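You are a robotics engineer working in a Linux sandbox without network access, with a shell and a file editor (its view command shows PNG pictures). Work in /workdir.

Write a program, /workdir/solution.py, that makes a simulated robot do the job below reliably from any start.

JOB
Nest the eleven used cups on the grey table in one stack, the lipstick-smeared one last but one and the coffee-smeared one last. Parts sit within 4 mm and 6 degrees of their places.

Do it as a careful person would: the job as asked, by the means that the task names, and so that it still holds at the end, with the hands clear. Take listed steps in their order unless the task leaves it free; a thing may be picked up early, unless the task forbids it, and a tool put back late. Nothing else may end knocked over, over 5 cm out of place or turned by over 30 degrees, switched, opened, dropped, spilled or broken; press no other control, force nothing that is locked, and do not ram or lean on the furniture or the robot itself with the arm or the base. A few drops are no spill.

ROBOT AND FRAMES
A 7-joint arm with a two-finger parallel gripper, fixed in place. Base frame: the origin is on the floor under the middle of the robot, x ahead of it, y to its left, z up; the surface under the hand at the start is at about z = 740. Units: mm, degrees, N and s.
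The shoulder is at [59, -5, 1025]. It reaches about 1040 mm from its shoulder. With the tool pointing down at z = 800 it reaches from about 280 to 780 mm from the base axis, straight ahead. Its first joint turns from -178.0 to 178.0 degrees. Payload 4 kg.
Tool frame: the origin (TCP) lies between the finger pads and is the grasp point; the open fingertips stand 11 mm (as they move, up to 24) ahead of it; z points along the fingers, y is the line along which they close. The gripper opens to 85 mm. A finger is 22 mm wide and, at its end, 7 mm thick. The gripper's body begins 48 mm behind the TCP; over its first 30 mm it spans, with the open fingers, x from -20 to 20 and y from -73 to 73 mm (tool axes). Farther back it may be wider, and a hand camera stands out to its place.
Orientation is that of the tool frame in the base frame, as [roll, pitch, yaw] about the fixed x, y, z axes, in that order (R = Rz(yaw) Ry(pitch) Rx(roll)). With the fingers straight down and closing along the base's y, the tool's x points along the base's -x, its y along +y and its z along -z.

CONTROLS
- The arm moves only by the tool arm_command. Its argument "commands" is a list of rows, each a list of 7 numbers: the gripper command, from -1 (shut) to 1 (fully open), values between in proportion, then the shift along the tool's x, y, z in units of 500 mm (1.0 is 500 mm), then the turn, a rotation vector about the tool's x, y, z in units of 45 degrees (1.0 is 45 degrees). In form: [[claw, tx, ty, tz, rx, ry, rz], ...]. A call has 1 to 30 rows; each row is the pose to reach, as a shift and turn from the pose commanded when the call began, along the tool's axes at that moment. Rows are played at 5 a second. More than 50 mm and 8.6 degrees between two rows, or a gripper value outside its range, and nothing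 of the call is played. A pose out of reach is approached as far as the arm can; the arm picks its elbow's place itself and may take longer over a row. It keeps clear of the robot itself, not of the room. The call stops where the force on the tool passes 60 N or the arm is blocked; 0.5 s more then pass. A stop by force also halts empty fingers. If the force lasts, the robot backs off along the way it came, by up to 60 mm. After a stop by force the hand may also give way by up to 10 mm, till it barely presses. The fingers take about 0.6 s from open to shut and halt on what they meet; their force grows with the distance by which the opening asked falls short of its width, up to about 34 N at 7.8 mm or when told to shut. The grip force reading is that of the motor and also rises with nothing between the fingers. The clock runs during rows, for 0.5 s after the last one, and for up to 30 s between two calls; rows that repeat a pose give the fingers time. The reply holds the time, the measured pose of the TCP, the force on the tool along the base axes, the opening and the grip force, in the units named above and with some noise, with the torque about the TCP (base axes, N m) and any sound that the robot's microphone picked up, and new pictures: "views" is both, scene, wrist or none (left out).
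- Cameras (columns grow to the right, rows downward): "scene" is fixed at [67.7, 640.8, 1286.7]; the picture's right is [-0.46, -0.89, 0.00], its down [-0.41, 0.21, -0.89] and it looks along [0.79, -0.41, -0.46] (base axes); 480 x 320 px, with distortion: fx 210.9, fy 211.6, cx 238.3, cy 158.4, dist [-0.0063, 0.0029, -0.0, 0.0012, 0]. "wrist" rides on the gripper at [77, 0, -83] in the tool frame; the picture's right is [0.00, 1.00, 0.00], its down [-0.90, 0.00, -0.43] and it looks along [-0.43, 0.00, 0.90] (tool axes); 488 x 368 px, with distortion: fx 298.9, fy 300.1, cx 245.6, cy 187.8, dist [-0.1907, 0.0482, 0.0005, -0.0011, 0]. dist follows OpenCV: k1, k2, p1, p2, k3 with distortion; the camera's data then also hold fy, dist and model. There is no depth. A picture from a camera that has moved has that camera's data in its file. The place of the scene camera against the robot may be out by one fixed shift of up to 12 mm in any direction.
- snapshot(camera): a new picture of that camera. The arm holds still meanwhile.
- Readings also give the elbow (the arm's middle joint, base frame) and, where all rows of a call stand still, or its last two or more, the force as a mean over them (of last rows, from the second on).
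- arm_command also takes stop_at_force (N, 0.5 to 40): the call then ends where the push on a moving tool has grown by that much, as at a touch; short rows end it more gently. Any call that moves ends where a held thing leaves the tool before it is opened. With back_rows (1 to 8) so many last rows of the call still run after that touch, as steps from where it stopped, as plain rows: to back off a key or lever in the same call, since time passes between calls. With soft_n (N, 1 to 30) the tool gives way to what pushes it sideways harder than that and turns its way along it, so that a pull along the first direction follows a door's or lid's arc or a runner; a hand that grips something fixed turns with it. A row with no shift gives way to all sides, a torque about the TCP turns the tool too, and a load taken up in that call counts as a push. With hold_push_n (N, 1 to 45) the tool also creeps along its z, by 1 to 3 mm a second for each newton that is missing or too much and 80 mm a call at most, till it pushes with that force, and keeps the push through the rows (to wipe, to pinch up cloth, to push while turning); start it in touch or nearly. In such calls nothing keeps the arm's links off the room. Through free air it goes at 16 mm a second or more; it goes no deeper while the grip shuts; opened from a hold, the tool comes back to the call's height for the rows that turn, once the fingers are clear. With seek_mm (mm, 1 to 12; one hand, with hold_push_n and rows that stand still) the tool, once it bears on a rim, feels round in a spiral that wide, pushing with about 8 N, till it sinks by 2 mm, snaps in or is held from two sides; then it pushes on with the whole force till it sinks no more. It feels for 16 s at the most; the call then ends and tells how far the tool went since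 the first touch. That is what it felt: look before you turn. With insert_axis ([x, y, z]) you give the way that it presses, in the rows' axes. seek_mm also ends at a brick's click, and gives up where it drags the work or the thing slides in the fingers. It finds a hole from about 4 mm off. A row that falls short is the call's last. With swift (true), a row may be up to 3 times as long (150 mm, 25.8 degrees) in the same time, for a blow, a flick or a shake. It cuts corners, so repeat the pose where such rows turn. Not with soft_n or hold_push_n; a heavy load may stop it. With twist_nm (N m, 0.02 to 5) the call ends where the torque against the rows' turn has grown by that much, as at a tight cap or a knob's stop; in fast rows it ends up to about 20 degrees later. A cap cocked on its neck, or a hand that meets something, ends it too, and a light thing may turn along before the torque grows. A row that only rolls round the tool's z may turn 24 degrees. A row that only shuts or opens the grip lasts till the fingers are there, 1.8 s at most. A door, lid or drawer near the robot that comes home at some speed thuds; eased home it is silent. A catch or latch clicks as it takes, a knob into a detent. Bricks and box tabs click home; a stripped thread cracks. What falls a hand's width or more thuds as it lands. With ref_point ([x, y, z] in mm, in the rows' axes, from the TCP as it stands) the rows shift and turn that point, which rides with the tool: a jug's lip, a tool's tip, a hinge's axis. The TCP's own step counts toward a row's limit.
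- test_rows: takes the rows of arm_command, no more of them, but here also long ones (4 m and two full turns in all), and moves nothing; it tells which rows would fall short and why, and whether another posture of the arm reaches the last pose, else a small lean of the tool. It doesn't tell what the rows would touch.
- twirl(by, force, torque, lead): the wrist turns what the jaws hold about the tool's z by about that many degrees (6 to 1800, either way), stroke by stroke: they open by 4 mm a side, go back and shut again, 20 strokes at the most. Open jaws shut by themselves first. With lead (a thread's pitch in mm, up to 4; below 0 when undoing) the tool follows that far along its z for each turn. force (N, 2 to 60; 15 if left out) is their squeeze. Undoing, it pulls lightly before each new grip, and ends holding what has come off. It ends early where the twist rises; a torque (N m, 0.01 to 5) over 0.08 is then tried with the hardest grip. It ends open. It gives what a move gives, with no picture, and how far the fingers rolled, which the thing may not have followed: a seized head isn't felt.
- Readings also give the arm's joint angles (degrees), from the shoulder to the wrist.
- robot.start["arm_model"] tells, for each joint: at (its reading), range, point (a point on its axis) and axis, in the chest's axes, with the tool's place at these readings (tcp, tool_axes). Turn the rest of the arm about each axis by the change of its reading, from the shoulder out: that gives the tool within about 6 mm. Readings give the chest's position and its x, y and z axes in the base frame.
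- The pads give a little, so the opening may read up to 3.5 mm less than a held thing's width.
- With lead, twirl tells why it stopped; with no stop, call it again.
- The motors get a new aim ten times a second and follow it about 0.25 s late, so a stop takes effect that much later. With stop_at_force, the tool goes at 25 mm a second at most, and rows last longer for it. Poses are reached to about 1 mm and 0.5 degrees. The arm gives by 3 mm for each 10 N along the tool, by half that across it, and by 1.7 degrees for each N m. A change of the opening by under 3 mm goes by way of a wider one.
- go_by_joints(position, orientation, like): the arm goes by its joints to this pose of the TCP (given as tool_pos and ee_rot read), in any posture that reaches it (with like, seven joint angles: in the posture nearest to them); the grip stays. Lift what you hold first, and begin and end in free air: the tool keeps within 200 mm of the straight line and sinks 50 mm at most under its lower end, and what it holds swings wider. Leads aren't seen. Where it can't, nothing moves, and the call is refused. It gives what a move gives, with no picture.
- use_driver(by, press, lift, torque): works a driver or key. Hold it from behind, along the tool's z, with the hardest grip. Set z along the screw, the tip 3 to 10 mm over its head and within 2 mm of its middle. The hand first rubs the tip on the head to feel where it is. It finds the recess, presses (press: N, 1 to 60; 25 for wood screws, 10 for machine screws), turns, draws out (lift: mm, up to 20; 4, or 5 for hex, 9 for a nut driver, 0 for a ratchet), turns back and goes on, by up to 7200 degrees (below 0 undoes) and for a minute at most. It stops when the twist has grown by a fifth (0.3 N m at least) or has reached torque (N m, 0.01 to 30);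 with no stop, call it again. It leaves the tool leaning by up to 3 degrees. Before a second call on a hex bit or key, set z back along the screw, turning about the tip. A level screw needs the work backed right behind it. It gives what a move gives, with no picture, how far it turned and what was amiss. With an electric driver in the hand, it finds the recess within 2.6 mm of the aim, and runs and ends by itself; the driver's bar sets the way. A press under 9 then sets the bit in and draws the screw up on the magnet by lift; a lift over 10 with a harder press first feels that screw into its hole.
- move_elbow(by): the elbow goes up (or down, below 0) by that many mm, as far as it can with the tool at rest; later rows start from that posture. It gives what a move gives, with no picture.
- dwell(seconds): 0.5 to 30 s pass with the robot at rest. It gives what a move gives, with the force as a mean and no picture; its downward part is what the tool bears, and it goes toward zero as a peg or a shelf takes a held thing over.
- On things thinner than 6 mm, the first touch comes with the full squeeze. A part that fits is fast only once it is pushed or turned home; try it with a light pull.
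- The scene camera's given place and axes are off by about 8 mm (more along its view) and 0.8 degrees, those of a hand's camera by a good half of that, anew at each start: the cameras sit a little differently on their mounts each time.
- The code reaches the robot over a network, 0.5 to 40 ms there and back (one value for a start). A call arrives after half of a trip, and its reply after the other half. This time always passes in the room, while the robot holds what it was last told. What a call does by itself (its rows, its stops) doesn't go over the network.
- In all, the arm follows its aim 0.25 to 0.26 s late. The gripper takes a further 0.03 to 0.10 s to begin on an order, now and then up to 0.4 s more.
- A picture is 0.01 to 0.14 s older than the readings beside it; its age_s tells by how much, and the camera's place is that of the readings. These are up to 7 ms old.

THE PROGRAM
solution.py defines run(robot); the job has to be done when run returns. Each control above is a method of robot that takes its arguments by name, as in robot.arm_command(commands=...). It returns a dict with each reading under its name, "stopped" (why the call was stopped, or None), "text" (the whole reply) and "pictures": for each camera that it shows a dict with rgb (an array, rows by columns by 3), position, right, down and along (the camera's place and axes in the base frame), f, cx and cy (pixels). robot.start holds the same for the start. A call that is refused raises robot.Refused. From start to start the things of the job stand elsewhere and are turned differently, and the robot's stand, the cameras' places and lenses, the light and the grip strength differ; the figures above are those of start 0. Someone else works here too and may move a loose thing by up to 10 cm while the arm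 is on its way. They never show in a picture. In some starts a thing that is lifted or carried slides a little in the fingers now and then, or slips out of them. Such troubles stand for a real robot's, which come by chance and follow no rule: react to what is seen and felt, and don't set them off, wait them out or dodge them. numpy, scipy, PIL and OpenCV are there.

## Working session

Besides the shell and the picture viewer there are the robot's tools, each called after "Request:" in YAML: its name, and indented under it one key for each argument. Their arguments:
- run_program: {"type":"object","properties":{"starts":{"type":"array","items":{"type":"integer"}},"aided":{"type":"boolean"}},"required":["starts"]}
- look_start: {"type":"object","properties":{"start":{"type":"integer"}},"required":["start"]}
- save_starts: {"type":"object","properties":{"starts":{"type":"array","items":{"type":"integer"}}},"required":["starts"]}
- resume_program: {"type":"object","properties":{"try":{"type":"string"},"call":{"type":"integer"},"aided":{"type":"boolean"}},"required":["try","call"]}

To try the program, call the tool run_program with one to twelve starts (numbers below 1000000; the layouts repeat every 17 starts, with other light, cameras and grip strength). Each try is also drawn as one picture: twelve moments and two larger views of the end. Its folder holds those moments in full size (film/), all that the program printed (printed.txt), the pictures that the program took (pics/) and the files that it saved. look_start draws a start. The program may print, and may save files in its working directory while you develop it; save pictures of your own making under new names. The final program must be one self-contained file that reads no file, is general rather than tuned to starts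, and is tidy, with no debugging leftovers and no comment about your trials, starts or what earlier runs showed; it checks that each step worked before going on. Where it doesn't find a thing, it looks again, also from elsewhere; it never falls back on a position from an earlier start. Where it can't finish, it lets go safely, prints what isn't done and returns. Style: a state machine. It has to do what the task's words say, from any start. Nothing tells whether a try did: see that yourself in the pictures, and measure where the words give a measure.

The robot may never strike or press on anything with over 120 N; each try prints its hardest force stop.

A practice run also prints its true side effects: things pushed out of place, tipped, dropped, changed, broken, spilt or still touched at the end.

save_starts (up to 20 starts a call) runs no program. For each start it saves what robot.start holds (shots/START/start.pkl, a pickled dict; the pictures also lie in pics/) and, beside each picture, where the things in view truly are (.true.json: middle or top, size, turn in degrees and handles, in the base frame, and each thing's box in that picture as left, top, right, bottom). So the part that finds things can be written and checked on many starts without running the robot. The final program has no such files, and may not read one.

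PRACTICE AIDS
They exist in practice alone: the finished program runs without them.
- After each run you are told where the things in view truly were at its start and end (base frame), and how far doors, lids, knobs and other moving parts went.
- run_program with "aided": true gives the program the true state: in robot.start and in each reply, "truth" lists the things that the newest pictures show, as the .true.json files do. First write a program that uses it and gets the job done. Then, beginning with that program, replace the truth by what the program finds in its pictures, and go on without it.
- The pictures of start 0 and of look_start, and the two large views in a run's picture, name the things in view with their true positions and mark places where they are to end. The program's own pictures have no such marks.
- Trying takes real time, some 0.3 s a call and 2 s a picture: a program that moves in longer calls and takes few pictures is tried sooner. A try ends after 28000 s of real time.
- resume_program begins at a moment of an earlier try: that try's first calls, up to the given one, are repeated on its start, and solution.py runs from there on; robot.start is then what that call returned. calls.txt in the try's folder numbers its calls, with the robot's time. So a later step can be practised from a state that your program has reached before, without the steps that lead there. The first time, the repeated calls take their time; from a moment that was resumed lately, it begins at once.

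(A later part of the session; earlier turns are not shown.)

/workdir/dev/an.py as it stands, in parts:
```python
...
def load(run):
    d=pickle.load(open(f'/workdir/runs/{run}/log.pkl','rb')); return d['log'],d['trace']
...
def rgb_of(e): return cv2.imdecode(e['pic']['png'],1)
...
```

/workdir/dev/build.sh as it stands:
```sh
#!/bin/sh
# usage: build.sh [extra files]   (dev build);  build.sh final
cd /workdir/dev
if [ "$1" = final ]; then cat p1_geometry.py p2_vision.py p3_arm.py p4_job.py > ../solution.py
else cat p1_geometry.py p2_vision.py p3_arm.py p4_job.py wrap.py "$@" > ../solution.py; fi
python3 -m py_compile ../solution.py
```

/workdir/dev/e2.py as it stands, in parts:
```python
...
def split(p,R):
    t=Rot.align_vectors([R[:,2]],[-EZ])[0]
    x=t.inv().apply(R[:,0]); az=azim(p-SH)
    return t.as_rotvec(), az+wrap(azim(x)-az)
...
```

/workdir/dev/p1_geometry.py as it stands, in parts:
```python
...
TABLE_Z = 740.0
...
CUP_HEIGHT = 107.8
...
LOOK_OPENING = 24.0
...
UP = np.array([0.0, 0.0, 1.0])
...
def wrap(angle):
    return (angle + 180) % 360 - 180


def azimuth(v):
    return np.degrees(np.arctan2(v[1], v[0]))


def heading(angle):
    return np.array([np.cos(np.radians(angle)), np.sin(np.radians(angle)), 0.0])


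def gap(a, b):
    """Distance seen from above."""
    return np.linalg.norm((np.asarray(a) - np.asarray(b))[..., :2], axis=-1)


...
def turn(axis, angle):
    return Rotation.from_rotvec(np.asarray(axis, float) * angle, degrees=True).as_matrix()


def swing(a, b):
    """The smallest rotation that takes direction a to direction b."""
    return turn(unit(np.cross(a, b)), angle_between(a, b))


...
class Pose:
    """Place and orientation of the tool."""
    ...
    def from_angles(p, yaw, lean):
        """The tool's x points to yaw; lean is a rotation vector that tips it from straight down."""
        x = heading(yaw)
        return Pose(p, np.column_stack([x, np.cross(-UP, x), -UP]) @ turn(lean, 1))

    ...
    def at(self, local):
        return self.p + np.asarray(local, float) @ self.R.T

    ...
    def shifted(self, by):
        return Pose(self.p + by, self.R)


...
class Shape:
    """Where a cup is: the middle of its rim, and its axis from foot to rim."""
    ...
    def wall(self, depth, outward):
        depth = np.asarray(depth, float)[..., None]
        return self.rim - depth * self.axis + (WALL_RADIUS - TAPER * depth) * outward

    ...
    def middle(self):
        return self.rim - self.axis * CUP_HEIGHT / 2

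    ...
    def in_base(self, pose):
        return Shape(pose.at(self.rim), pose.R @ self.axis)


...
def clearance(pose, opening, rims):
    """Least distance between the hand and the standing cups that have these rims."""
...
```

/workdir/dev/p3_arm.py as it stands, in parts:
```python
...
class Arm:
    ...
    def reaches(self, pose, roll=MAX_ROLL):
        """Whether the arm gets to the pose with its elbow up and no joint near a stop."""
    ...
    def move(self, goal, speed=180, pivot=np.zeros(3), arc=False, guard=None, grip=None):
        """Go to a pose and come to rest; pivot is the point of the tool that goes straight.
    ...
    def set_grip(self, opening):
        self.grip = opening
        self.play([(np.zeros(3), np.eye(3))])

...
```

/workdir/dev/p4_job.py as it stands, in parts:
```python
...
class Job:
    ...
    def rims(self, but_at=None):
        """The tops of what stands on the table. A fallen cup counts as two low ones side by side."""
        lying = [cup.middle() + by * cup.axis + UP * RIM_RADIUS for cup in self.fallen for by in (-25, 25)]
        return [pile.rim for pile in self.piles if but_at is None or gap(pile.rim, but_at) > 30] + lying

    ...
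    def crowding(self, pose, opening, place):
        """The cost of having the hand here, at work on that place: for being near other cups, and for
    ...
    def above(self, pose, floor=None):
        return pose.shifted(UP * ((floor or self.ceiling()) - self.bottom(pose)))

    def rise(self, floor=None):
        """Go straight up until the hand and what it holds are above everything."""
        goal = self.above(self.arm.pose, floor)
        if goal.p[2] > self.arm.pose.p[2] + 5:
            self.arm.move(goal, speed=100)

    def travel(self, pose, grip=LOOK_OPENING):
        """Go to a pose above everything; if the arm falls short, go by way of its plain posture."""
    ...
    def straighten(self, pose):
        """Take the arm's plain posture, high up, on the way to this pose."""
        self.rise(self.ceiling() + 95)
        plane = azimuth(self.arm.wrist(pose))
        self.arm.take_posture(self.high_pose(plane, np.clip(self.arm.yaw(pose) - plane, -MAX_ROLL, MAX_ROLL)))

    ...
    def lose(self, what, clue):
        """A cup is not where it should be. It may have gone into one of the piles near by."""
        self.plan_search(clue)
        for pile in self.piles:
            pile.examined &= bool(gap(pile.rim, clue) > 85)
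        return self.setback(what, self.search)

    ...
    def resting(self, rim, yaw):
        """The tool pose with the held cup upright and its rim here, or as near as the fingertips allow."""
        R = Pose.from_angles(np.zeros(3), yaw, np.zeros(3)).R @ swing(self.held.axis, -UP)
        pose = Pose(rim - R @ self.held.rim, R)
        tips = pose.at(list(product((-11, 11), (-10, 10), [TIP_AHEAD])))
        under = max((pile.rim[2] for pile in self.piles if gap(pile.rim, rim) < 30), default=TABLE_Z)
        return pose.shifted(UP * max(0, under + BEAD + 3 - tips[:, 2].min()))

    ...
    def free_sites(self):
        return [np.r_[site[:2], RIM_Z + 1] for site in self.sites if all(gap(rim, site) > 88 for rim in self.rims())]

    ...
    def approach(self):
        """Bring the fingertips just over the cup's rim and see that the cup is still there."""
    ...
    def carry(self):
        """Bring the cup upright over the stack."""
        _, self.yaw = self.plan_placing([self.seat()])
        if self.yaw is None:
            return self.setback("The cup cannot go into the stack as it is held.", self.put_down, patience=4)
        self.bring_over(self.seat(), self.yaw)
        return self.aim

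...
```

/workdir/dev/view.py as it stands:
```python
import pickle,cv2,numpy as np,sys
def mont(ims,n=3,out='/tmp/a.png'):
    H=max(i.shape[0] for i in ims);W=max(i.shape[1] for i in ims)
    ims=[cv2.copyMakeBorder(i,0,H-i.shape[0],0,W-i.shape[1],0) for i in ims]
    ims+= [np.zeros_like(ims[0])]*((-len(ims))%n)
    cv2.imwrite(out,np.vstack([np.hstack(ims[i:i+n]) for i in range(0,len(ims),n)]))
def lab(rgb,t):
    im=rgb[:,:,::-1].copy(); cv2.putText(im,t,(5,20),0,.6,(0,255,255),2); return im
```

View /tmp/a.png

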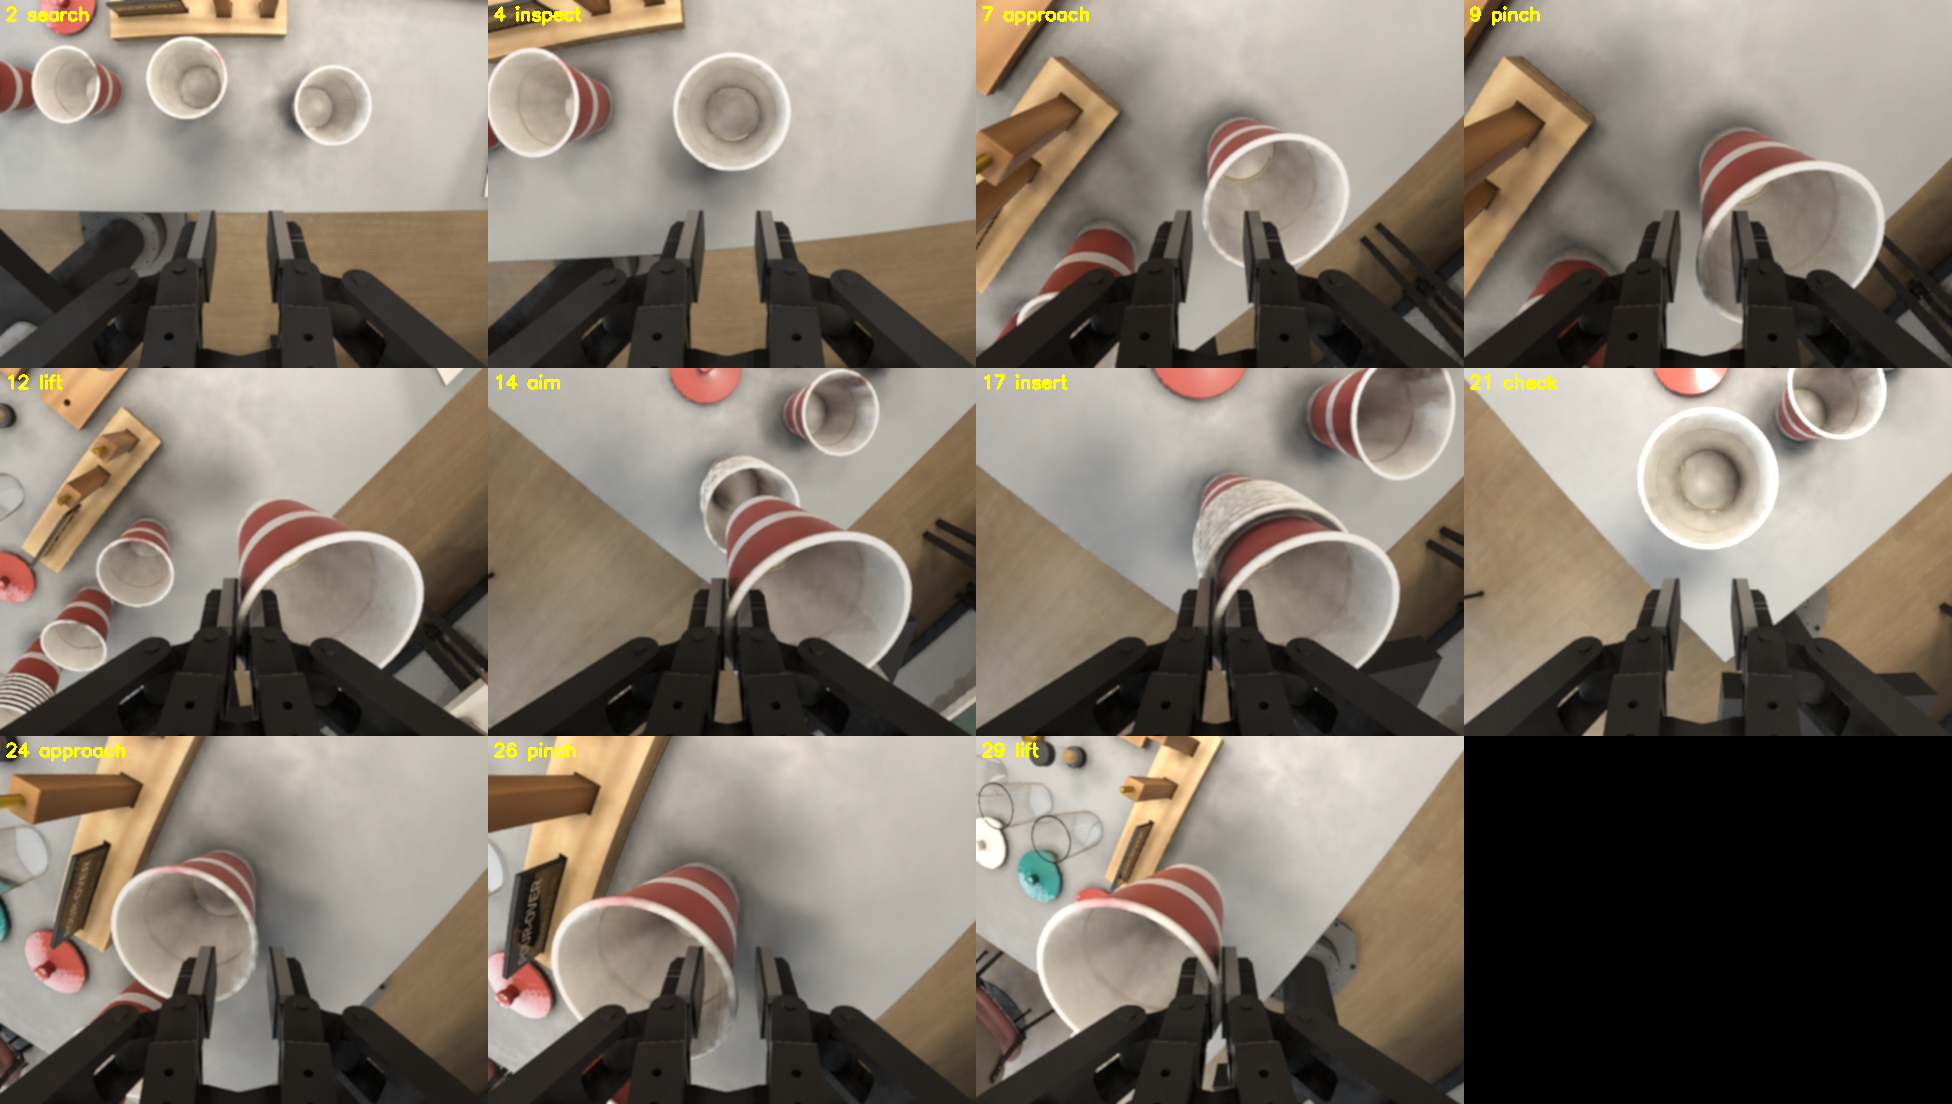

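View /workdir/runs/010_start19/film.png

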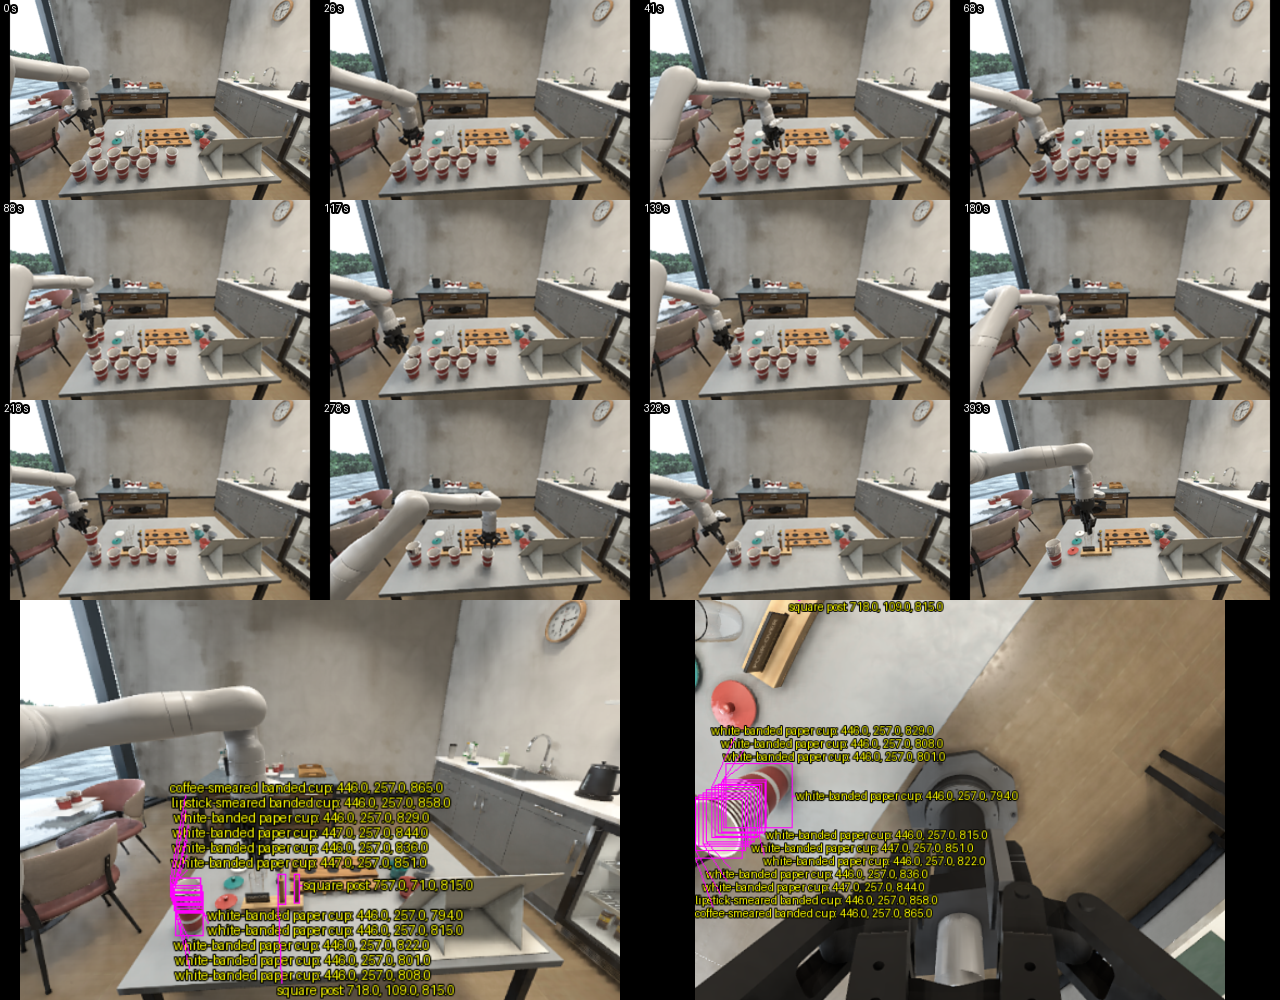

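```bash
cd /workdir/dev; cat > h_tip.py <<'E'

def _hook(job,spy):
    rng=np.random.default_rng(int(abs(spy.start['tool_pos'][0]*10+spy.start['force'][0]*1000+spy.start['force'][1]*77)))
    k=int(rng.integers(3,10)); carry=job.carry; done=[]
    def tipped_carry():
        if done or job.stack.count<k: return carry()
        done.append(1); arm=job.arm
        for _ in range(200):
            sites=job.free_sites(); site=sites[rng.integers(len(sites))]; b=rng.uniform(0,360)
            cup=Shape(site*[1,1,0]+UP*(TABLE_Z+112),turn(np.cross(UP,heading(b)),42)@UP)
            yaw=arm.yaw(arm.pose)+rng.uniform(-90,90)
            R=swing(UP,cup.axis)@job.resting(site,yaw).R
            pose=Pose(cup.rim-R@job.held.rim,R)
            pose=job.above(pose,TABLE_Z+4)
            foot=job.held.in_base(pose).wall(CUP_HEIGHT,np.zeros(3))
            if arm.reaches(pose) and arm.reaches(job.above(pose)) and job.crowding(pose,40,site)<90 and gap(job.rims(),foot).min()>70 and gap(job.sites,foot).min()<70: break
        print('HOOK tips cup',k,'at',site.round(),'towards',round(b),'roll',round(wrap(b-azimuth(site-arm.shoulder))),_)
        job.rise(); arm.move(job.above(pose),speed=120); arm.move(pose,speed=60); arm.set_grip(40)
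        arm.move(Pose(arm.pose.at([0,0,-45]),arm.pose.R)); held=job.held; job.held=None; job.rise(); job.held=held
        clue=job.held.in_base(pose).middle(); job.held=None; job.straighten(arm.pose)
        return job.lose('HOOK dropped',clue)
    tipped_carry.__name__='carry'
    job.carry=tipped_carry
E
./build.sh h_tip.py
```

```text
(no output)
```

Request:
run_program:
  starts: [29,30,31,35,39,40]
  aided: true

```text
start 29: the program ran to its end; ended at 399 s after 223 calls; force stops 0; side effects: none; picture: runs/011_start29/film.png
truly, at the start (base frame, mm): white-banded paper cup middle [415.0, 143.0, 794.0], turned 45.0 degrees; white-banded paper cup middle [390.0, 22.0, 794.0], turned 90.0 degrees; white-banded paper cup middle [705.0, -253.0, 794.0], turned 141.0 degrees; white-banded paper cup middle [478.0, -67.0, 794.0], turned 180.0 degrees; white-banded paper cup middle [440.0, 274.0, 794.0], turned -144.0 degrees; white-banded paper cup middle [566.0, -155.0, 794.0], turned -90.0 degrees; white-banded paper cup middle [679.0, -130.0, 794.0], turned -45.0 degrees; white-banded paper cup middle [301.0, 110.0, 794.0], turned 0.0 degrees; white-banded paper cup middle [569.0, 344.0, 794.0], turned 47.0 degrees; lipstick-smeared banded cup middle [590.0, -42.0, 794.0], turned -15.0 degrees; coffee-smeared banded cup middle [502.0, 47.0, 794.0], turned -15.0 degrees; square post middle [682.0, 3.0, 815.0], turned 135.0 degrees; square post middle [721.0, -36.0, 815.0], turned 135.0 degrees; menu sign middle [617.0, 68.0, 776.0], turned 135.0 degrees
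truly, at the end (base frame, mm): white-banded paper cup middle [415.0, 144.0, 794.0], turned 44.0 degrees; white-banded paper cup middle [416.0, 144.0, 808.0], turned 142.0 degrees; white-banded paper cup middle [416.0, 144.0, 851.0], turned 159.0 degrees; white-banded paper cup middle [416.0, 144.0, 822.0], turned -179.0 degrees; white-banded paper cup middle [416.0, 144.0, 815.0], turned -164.0 degrees; white-banded paper cup middle [416.0, 144.0, 836.0], turned -89.0 degrees; white-banded paper cup middle [416.0, 144.0, 844.0], turned -44.0 degrees; white-banded paper cup middle [416.0, 144.0, 801.0], turned 13.0 degrees; white-banded paper cup middle [416.0, 144.0, 829.0], turned 46.0 degrees; lipstick-smeared banded cup middle [416.0, 144.0, 858.0], turned -15.0 degrees; coffee-smeared banded cup middle [417.0, 145.0, 865.0], turned -16.0 degrees; square post middle [682.0, 3.0, 815.0], turned 135.0 degrees; square post middle [721.0, -36.0, 815.0], turned 135.0 degrees
HOOK tips cup 8 at [479. -66. 849.] towards 318 roll -33 57
HOOK dropped
The cups are nested in one stack, the lipstick one last but one and the coffee one last.

start 30: the program ran to its end; ended at 411 s after 228 calls; force stops 0; side effects: none; picture: runs/011_start30/film.png
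truly, at the start (base frame, mm): white-banded paper cup middle [433.0, 198.0, 794.0], turned 37.0 degrees; white-banded paper cup middle [425.0, 57.0, 794.0], turned 90.0 degrees; white-banded paper cup middle [690.0, -208.0, 794.0], turned 135.0 degrees; white-banded paper cup middle [513.0, -31.0, 794.0], turned 180.0 degrees; white-banded paper cup middle [478.0, 320.0, 794.0], turned -131.0 degrees; white-banded paper cup middle [602.0, -120.0, 794.0], turned -90.0 degrees; white-banded paper cup middle [709.0, -86.0, 794.0], turned -47.0 degrees; white-banded paper cup middle [337.0, 146.0, 794.0], turned 0.0 degrees; white-banded paper cup middle [573.0, 401.0, 794.0], turned 36.0 degrees; lipstick-smeared banded cup middle [626.0, -6.0, 794.0], turned -15.0 degrees; coffee-smeared banded cup middle [510.0, 113.0, 794.0], turned -32.0 degrees; menu sign middle [653.0, 104.0, 776.0], turned 135.0 degrees; red dripper lid middle [581.0, 213.0, 757.0], turned 135.0 degrees; square post middle [718.0, 39.0, 815.0], turned 135.0 degrees; coffee glass middle [704.0, 180.0, 781.0], turned 135.0 degrees; parts holder middle [693.0, 63.0, 752.0], turned 135.0 degrees
truly, at the end (base frame, mm): white-banded paper cup middle [432.0, 198.0, 794.0], turned 38.0 degrees; white-banded paper cup middle [432.0, 198.0, 815.0], turned 90.0 degrees; white-banded paper cup middle [432.0, 198.0, 851.0], turned 133.0 degrees; white-banded paper cup middle [432.0, 198.0, 822.0], turned -178.0 degrees; white-banded paper cup middle [432.0, 198.0, 808.0], turned -174.0 degrees; white-banded paper cup middle [432.0, 198.0, 836.0], turned -87.0 degrees; white-banded paper cup middle [432.0, 198.0, 844.0], turned -51.0 degrees; white-banded paper cup middle [432.0, 198.0, 801.0],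 turned -24.0 degrees; white-banded paper cup middle [432.0, 198.0, 829.0], turned 37.0 degrees; lipstick-smeared banded cup middle [432.0, 198.0, 858.0], turned -74.0 degrees; coffee-smeared banded cup middle [432.0, 198.0, 865.0], turned -32.0 degrees; square post middle [718.0, 39.0, 815.0], turned 135.0 degrees; square post middle [757.0, 0.0, 815.0], turned 135.0 degrees
HOOK tips cup 9 at [709. -86. 849.] towards 93 roll 101 2
HOOK dropped
The cups are nested in one stack, the lipstick one last but one and the coffee one last.

start 31: the program ran to its end; ended at 412 s after 233 calls; force stops 0; side effects: none; picture: runs/011_start31/film.png
truly, at the start (base frame, mm): white-banded paper cup middle [438.0, -47.0, 794.0], turned 0.0 degrees; white-banded paper cup middle [341.0, -110.0, 794.0], turned 45.0 degrees; white-banded paper cup middle [338.0, -468.0, 794.0], turned -2.0 degrees; white-banded paper cup middle [341.0, -235.0, 794.0], turned 135.0 degrees; white-banded paper cup middle [541.0, 3.0, 794.0], turned 177.0 degrees; white-banded paper cup middle [314.0, -363.0, 794.0], turned 89.0 degrees; white-banded paper cup middle [441.0, -440.0, 794.0], turned -96.0 degrees; white-banded paper cup middle [341.0, 15.0, 794.0], turned -45.0 degrees; white-banded paper cup middle [680.0, 26.0, 794.0], turned -15.0 degrees; lipstick-smeared banded cup middle [438.0, -297.0, 794.0], turned -60.0 degrees; coffee-smeared banded cup middle [438.0, -172.0, 794.0], turned -60.0 degrees; red dripper lid middle [562.0, -110.0, 757.0], turned 90.0 degrees; menu sign middle [535.0, -238.0, 776.0], turned 90.0 degrees; teal dripper lid middle [676.0, -110.0, 757.0], turned 90.0 degrees; coffee glass middle [625.0, -220.0, 781.0], turned 90.0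 degrees; square post middle [535.0, -330.0, 815.0], turned 90.0 degrees
truly, at the end (base frame, mm): white-banded paper cup middle [438.0, -47.0, 794.0], turned 0.0 degrees; white-banded paper cup middle [438.0, -47.0, 815.0], turned 54.0 degrees; white-banded paper cup middle [438.0, -47.0, 851.0], turned 0.0 degrees; white-banded paper cup middle [438.0, -47.0, 822.0], turned 137.0 degrees; white-banded paper cup middle [438.0, -47.0, 801.0], turned 164.0 degrees; white-banded paper cup middle [438.0, -47.0, 836.0], turned 90.0 degrees; white-banded paper cup middle [438.0, -47.0, 844.0], turned -164.0 degrees; white-banded paper cup middle [438.0, -47.0, 808.0], turned -46.0 degrees; white-banded paper cup middle [438.0, -47.0, 829.0], turned -3.0 degrees; lipstick-smeared banded cup middle [438.0, -47.0, 858.0], turned -59.0 degrees; coffee-smeared banded cup middle [439.0, -47.0, 865.0], turned -60.0 degrees; square post middle [535.0, -385.0, 815.0], turned 90.0 degrees; square post middle [535.0, -330.0, 815.0], turned 90.0 degrees
HOOK tips cup 7 at [ 341. -235.  849.] towards 282 roll -38 6
HOOK dropped
The cups are nested in one stack, the lipstick one last but one and the coffee one last.

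start 35: the program ran to its end; ended at 451 s after 252 calls; force stops 0; side effects: none; picture: runs/011_start35/film.png
truly, at the start (base frame, mm): white-banded paper cup middle [97.0, 438.0, 794.0], turned 90.0 degrees; white-banded paper cup middle [160.0, 341.0, 794.0], turned 135.0 degrees; white-banded paper cup middle [576.0, 328.0, 794.0], turned -170.0 degrees; white-banded paper cup middle [285.0, 341.0, 794.0], turned -135.0 degrees; white-banded paper cup middle [16.0, 545.0, 794.0], turned 167.0 degrees; white-banded paper cup middle [410.0, 341.0, 794.0], turned -45.0 degrees; white-banded paper cup middle [472.0, 438.0, 794.0], turned 0.0 degrees; white-banded paper cup middle [35.0, 341.0, 794.0], turned 45.0 degrees; white-banded paper cup middle [39.0, 676.0, 794.0], turned 88.0 degrees; lipstick-smeared banded cup middle [347.0, 438.0, 794.0], turned 30.0 degrees; coffee-smeared banded cup middle [222.0, 438.0, 794.0], turned 30.0 degrees; square post middle [380.0, 535.0, 815.0], turned -180.0 degrees; menu sign middle [288.0, 535.0, 776.0], turned -180.0 degrees; square post middle [435.0, 535.0, 815.0], turned -180.0 degrees; parts holder middle [345.0, 535.0, 752.0], turned -180.0 degrees; coffee glass middle [270.0, 625.0, 781.0], turned -180.0 degrees
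truly, at the end (base frame, mm): white-banded paper cup middle [97.0, 438.0, 794.0], turned 91.0 degrees; white-banded paper cup middle [97.0, 438.0, 808.0], turned -168.0 degrees; white-banded paper cup middle [97.0, 438.0, 851.0], turned -170.0 degrees; white-banded paper cup middle [97.0, 438.0, 822.0], turned -135.0 degrees; white-banded paper cup middle [97.0, 437.0, 815.0], turned 164.0 degrees; white-banded paper cup middle [97.0, 438.0, 836.0], turned -46.0 degrees; white-banded paper cup middle [97.0, 438.0, 844.0], turned -52.0 degrees; white-banded paper cup middle [97.0, 438.0, 801.0], turned 64.0 degrees; white-banded paper cup middle [97.0, 438.0, 829.0], turned 83.0 degrees; lipstick-smeared banded cup middle [97.0, 438.0, 858.0], turned 28.0 degrees; coffee-smeared banded cup middle [97.0, 438.0, 865.0], turned 22.0 degrees; square post middle [435.0, 535.0, 815.0], turned -180.0 degrees; square post middle [380.0, 535.0, 815.0], turned -180.0 degrees
HOOK tips cup 7 at [284. 341. 849.] towards 0 roll -56 130
HOOK dropped
The cups are nested in one stack, the lipstick one last but one and the coffee one last.

start 39: the program ran to its end; ended at 403 s after 226 calls; force stops 0; side effects: none; picture: runs/011_start39/film.png
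truly, at the start (base frame, mm): white-banded paper cup middle [448.0, 16.0, 794.0], turned -5.0 degrees; white-banded paper cup middle [341.0, -60.0, 794.0], turned 45.0 degrees; white-banded paper cup middle [332.0, -452.0, 794.0], turned 79.0 degrees; white-banded paper cup middle [341.0, -185.0, 794.0], turned 135.0 degrees; white-banded paper cup middle [550.0, 65.0, 794.0], turned -180.0 degrees; white-banded paper cup middle [318.0, -305.0, 794.0], turned -92.0 degrees; white-banded paper cup middle [438.0, -372.0, 794.0], turned -90.0 degrees; white-banded paper cup middle [341.0, 65.0, 794.0], turned -45.0 degrees; white-banded paper cup middle [680.0, 55.0, 794.0], turned -168.0 degrees; lipstick-smeared banded cup middle [433.0, -246.0, 794.0], turned -73.0 degrees; coffee-smeared banded cup middle [444.0, -101.0, 794.0], turned -81.0 degrees; square post middle [535.0, -335.0, 815.0], turned 90.0 degrees; square post middle [535.0, -280.0, 815.0], turned 90.0 degrees; parts holder middle [535.0, -245.0, 752.0], turned 90.0 degrees
truly, at the end (base frame, mm): white-banded paper cup middle [449.0, 16.0, 794.0], turned -6.0 degrees; white-banded paper cup middle [449.0, 17.0, 815.0], turned 50.0 degrees; white-banded paper cup middle [449.0, 17.0, 851.0], turned 112.0 degrees; white-banded paper cup middle [449.0, 16.0, 822.0], turned 139.0 degrees; white-banded paper cup middle [449.0, 17.0, 801.0], turned 175.0 degrees; white-banded paper cup middle [449.0, 17.0, 836.0], turned -98.0 degrees; white-banded paper cup middle [449.0, 17.0, 844.0], turned -81.0 degrees; white-banded paper cup middle [449.0, 17.0, 808.0], turned -40.0 degrees; white-banded paper cup middle [449.0, 17.0, 829.0], turned -178.0 degrees; lipstick-smeared banded cup middle [449.0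, 16.0, 858.0], turned -69.0 degrees; coffee-smeared banded cup middle [449.0, 16.0, 865.0], turned -83.0 degrees; square post middle [535.0, -335.0, 815.0], turned 90.0 degrees; square post middle [535.0, -280.0, 815.0], turned 90.0 degrees
HOOK tips cup 8 at [ 341. -185.  849.] towards 276 roll -51 1
HOOK dropped
The cups are nested in one stack, the lipstick one last but one and the coffee one last.

start 40: the program ran to its end; ended at 424 s after 230 calls; force stops 0; side effects: none; picture: runs/011_start40/film.png
truly, at the start (base frame, mm): white-banded paper cup middle [450.0, -39.0, 794.0], turned 2.0 degrees; white-banded paper cup middle [341.0, -110.0, 794.0], turned 45.0 degrees; white-banded paper cup middle [334.0, -501.0, 794.0], turned 95.0 degrees; white-banded paper cup middle [341.0, -235.0, 794.0], turned 135.0 degrees; white-banded paper cup middle [558.0, 29.0, 794.0], turned 178.0 degrees; white-banded paper cup middle [339.0, -369.0, 794.0], turned -135.0 degrees; white-banded paper cup middle [438.0, -422.0, 794.0], turned -90.0 degrees; white-banded paper cup middle [341.0, 15.0, 794.0], turned -45.0 degrees; white-banded paper cup middle [694.0, 22.0, 794.0], turned 14.0 degrees; lipstick-smeared banded cup middle [438.0, -297.0, 794.0], turned -60.0 degrees; coffee-smeared banded cup middle [440.0, -167.0, 794.0], turned -67.0 degrees; square post middle [535.0, -385.0, 815.0], turned 90.0 degrees; square post middle [535.0, -330.0, 815.0], turned 90.0 degrees; parts holder middle [535.0, -295.0, 752.0], turned 90.0 degrees; menu sign middle [535.0, -238.0, 776.0], turned 90.0 degrees
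truly, at the end (base frame, mm): white-banded paper cup middle [449.0, -39.0, 794.0], turned 1.0 degrees; white-banded paper cup middle [449.0, -39.0, 815.0], turned 49.0 degrees; white-banded paper cup middle [450.0, -40.0, 851.0], turned 98.0 degrees; white-banded paper cup middle [449.0, -39.0, 822.0], turned 136.0 degrees; white-banded paper cup middle [449.0, -39.0, 808.0], turned 156.0 degrees; white-banded paper cup middle [450.0, -39.0, 836.0], turned -137.0 degrees; white-banded paper cup middle [450.0, -40.0, 844.0], turned -91.0 degrees; white-banded paper cup middle [449.0, -39.0, 801.0], turned -30.0 degrees; white-banded paper cup middle [450.0, -39.0, 829.0], turned 13.0 degrees; lipstick-smeared banded cup middle [450.0, -40.0, 858.0], turned -58.0 degrees; coffee-smeared banded cup middle [450.0, -40.0, 865.0], turned -69.0 degrees; square post middle [535.0, -385.0, 815.0], turned 90.0 degrees; square post middle [535.0, -330.0, 815.0], turned 90.0 degrees
HOOK tips cup 4 at [ 341. -110.  849.] towards 262 roll -77 37
HOOK dropped
The cups are nested in one stack, the lipstick one last but one and the coffee one last.
```

```bash
cd /workdir/dev; python3 an.py 011; cat > rec.py <<'E'
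from an import *
ims=[]
for run in sorted(glob.glob(f'/workdir/runs/{sys.argv[1]}*')):
    run=run.split('/')[-1]; log,tr=load(run); print(run)
    for e in log:
        if e['state'] in('reach_for_fallen','clasp','turn_up','put_down'):
            r=e['read']
            tl=[(t['centre'],t['tilt']) for t in (e['truth'] or []) if t['tilt']>3]
            if len(sys.argv)>2 or e['call']!='snapshot' : print(' ',e['n'],e['state'][:8],e['call'][:4],e['rows'],np.round(r['tool_pos']).astype(int),np.round(r['joint angles']).astype(int),r['opening'],r['grip_force'],(r['stopped'] or '')[:40],tl, r.get('sound') or '')
            if 'pic' in e: ims.append(lab(rgb_of(e),f"{run[4:]} {e['n']} {e['state']}"))
if ims: mont(ims[:12],3)
E
python3 rec.py 011
```

```text
011_start29 mount [-0.2  0.6 -3.6 -0.6 -0.3  0.1] ['#8 call166 search'] []
011_start30 mount [-1.2  0.9 -4.2 -0.2 -0.4 -0.3] ['#9 call187 search'] []
011_start31 mount [ 2.1  0.2 -2.5 -0.1 -0.   0.2] ['#7 call159 search', '#8 call171 before carry: drim=[0. 3. 7.] ang=3 slant=0'] []
011_start35 mount [ 2.3 -1.  -8.5  0.7  0.3  0.1] ['#7 call175 search'] []
011_start39 mount [ 2.4 -0.4 -5.3  0.3  0.1 -0.4] ['#8 call168 search'] []
011_start40 mount [-4.8 -3.9 -4.2 -0.3  0.4  0.1] ['#4 call102 search'] []
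011_start29
011_start30
011_start31
011_start35
011_start39
011_start40
```

View /tmp/a.png

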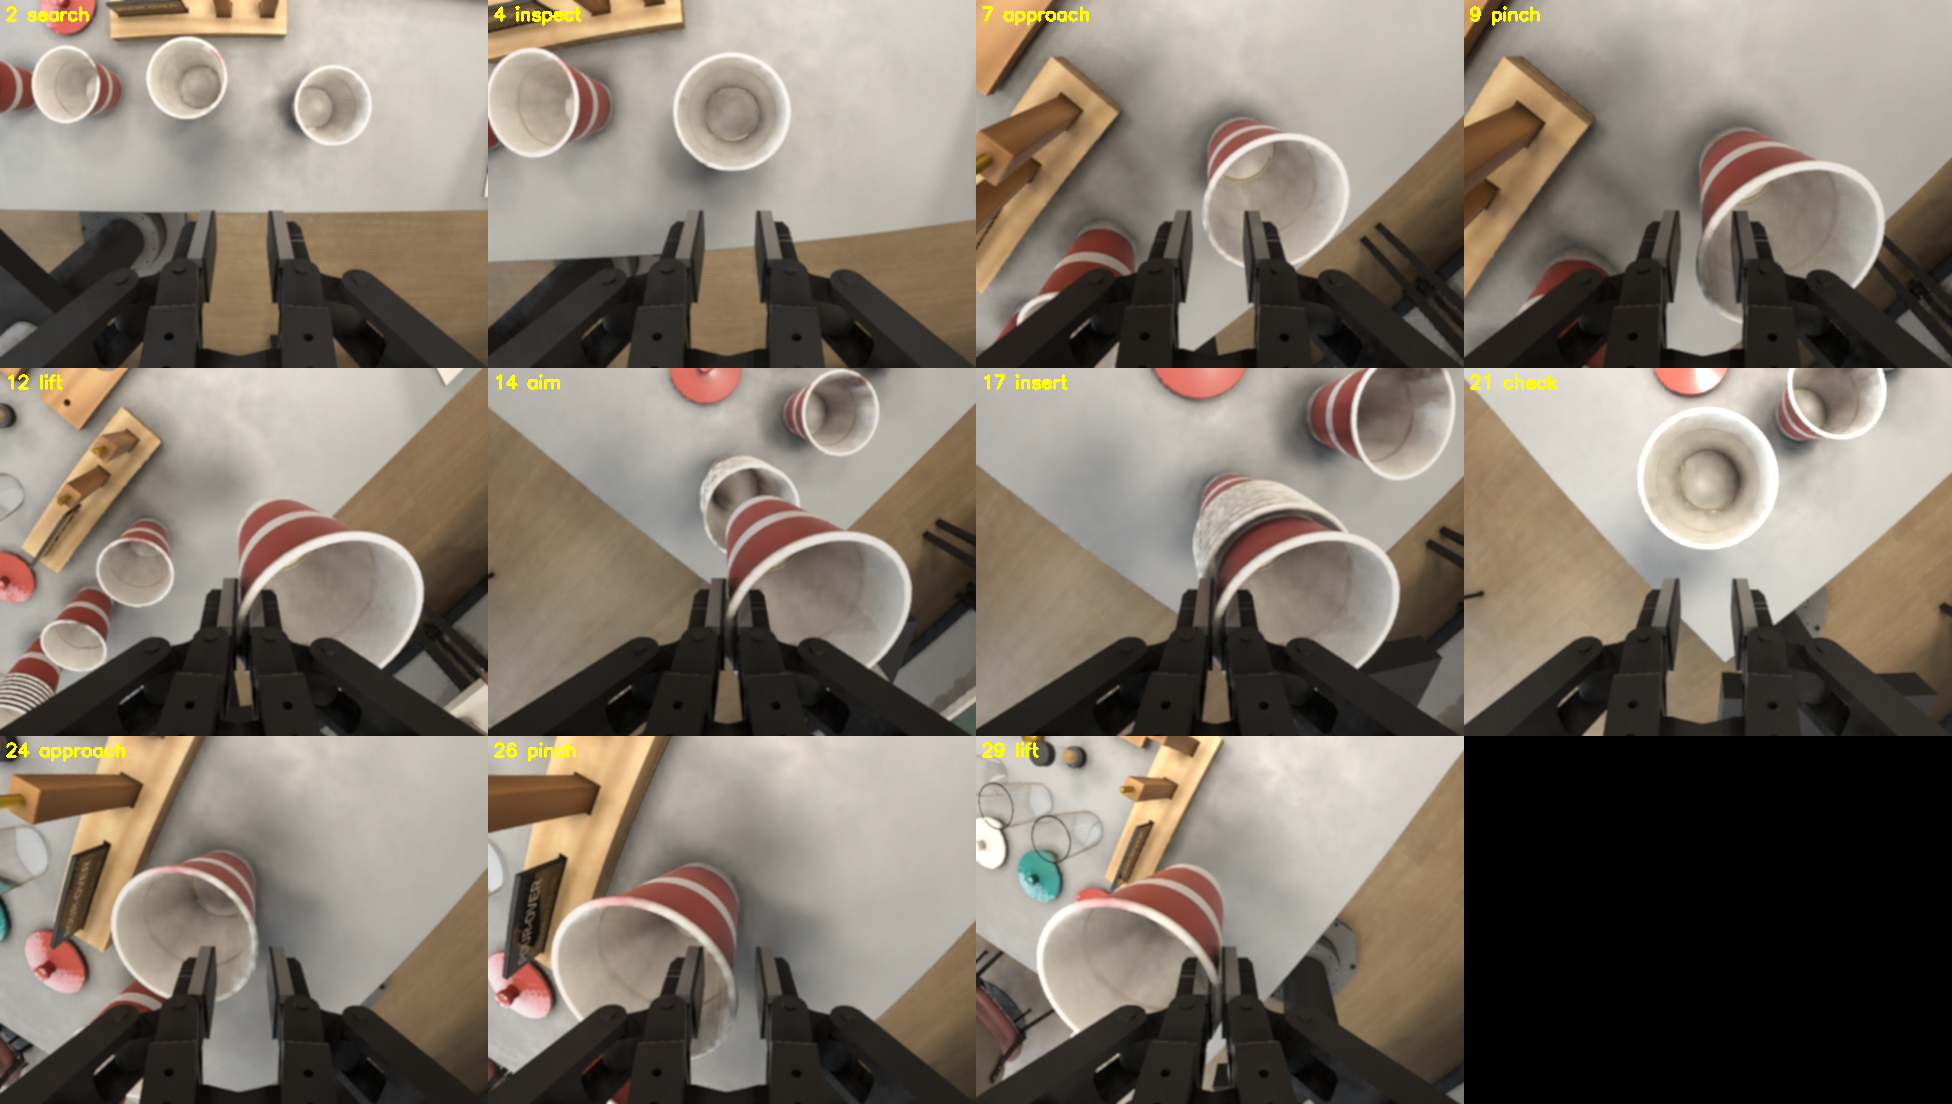

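```bash
cd /workdir/dev; cat > h_tip.py <<'E'

def _hook(job,spy):
    rng=np.random.default_rng(int(abs(spy.start['tool_pos'][0]*10+spy.start['force'][0]*1000+spy.start['force'][1]*77)))
    k=int(rng.integers(5,11)); approach=job.approach; done=[]
    def pushing():
        if done or job.stack.count<k: return approach()
        arm=job.arm; c=job.target.rim
        for _ in range(300):
            b=rng.uniform(0,360); h=heading(b); end=c+75*h
            others=job.rims(but_at=c)
            toward_robot=(c-np.mean(job.sites,axis=0))@h
            if min(gap(others,c+d*h).min() for d in(60,120))>75 and gap(others,c-55*h).min()>60 and min(gap(job.sites,c-55*h).min(),999)<75 and gap(job.sites,c+100*h).min()<75:
                yaw=azimuth(c-arm.shoulder)
                pose=Pose.from_angles(c-h*62+UP*8,yaw,np.zeros(3))
                if arm.reaches(pose) and arm.reaches(job.above(pose)) and arm.reaches(pose.shifted(h*115)) and min(job.crowding(pose.shifted(h*d),10,c) for d in (0,))<150 and clearance(pose.shifted(h*115),10,others)>5: break
        else: return approach()
        done.append(1)
        print('HOOK pushes cup',job.stack.count,'at',c.round(),'towards',round(b),'roll',round(wrap(b-azimuth(c-arm.shoulder))),_)
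        job.travel(job.above(pose),0); arm.move(pose,speed=80); arm.move(pose.shifted(h*100),speed=60); job.rise(); arm.set_grip(LOOK_OPENING)
        job.piles.remove(job.target)
        return job.lose('HOOK pushed',c)
    pushing.__name__='approach'
    job.approach=pushing
E
./build.sh h_tip.py
```

```text
(no output)
```

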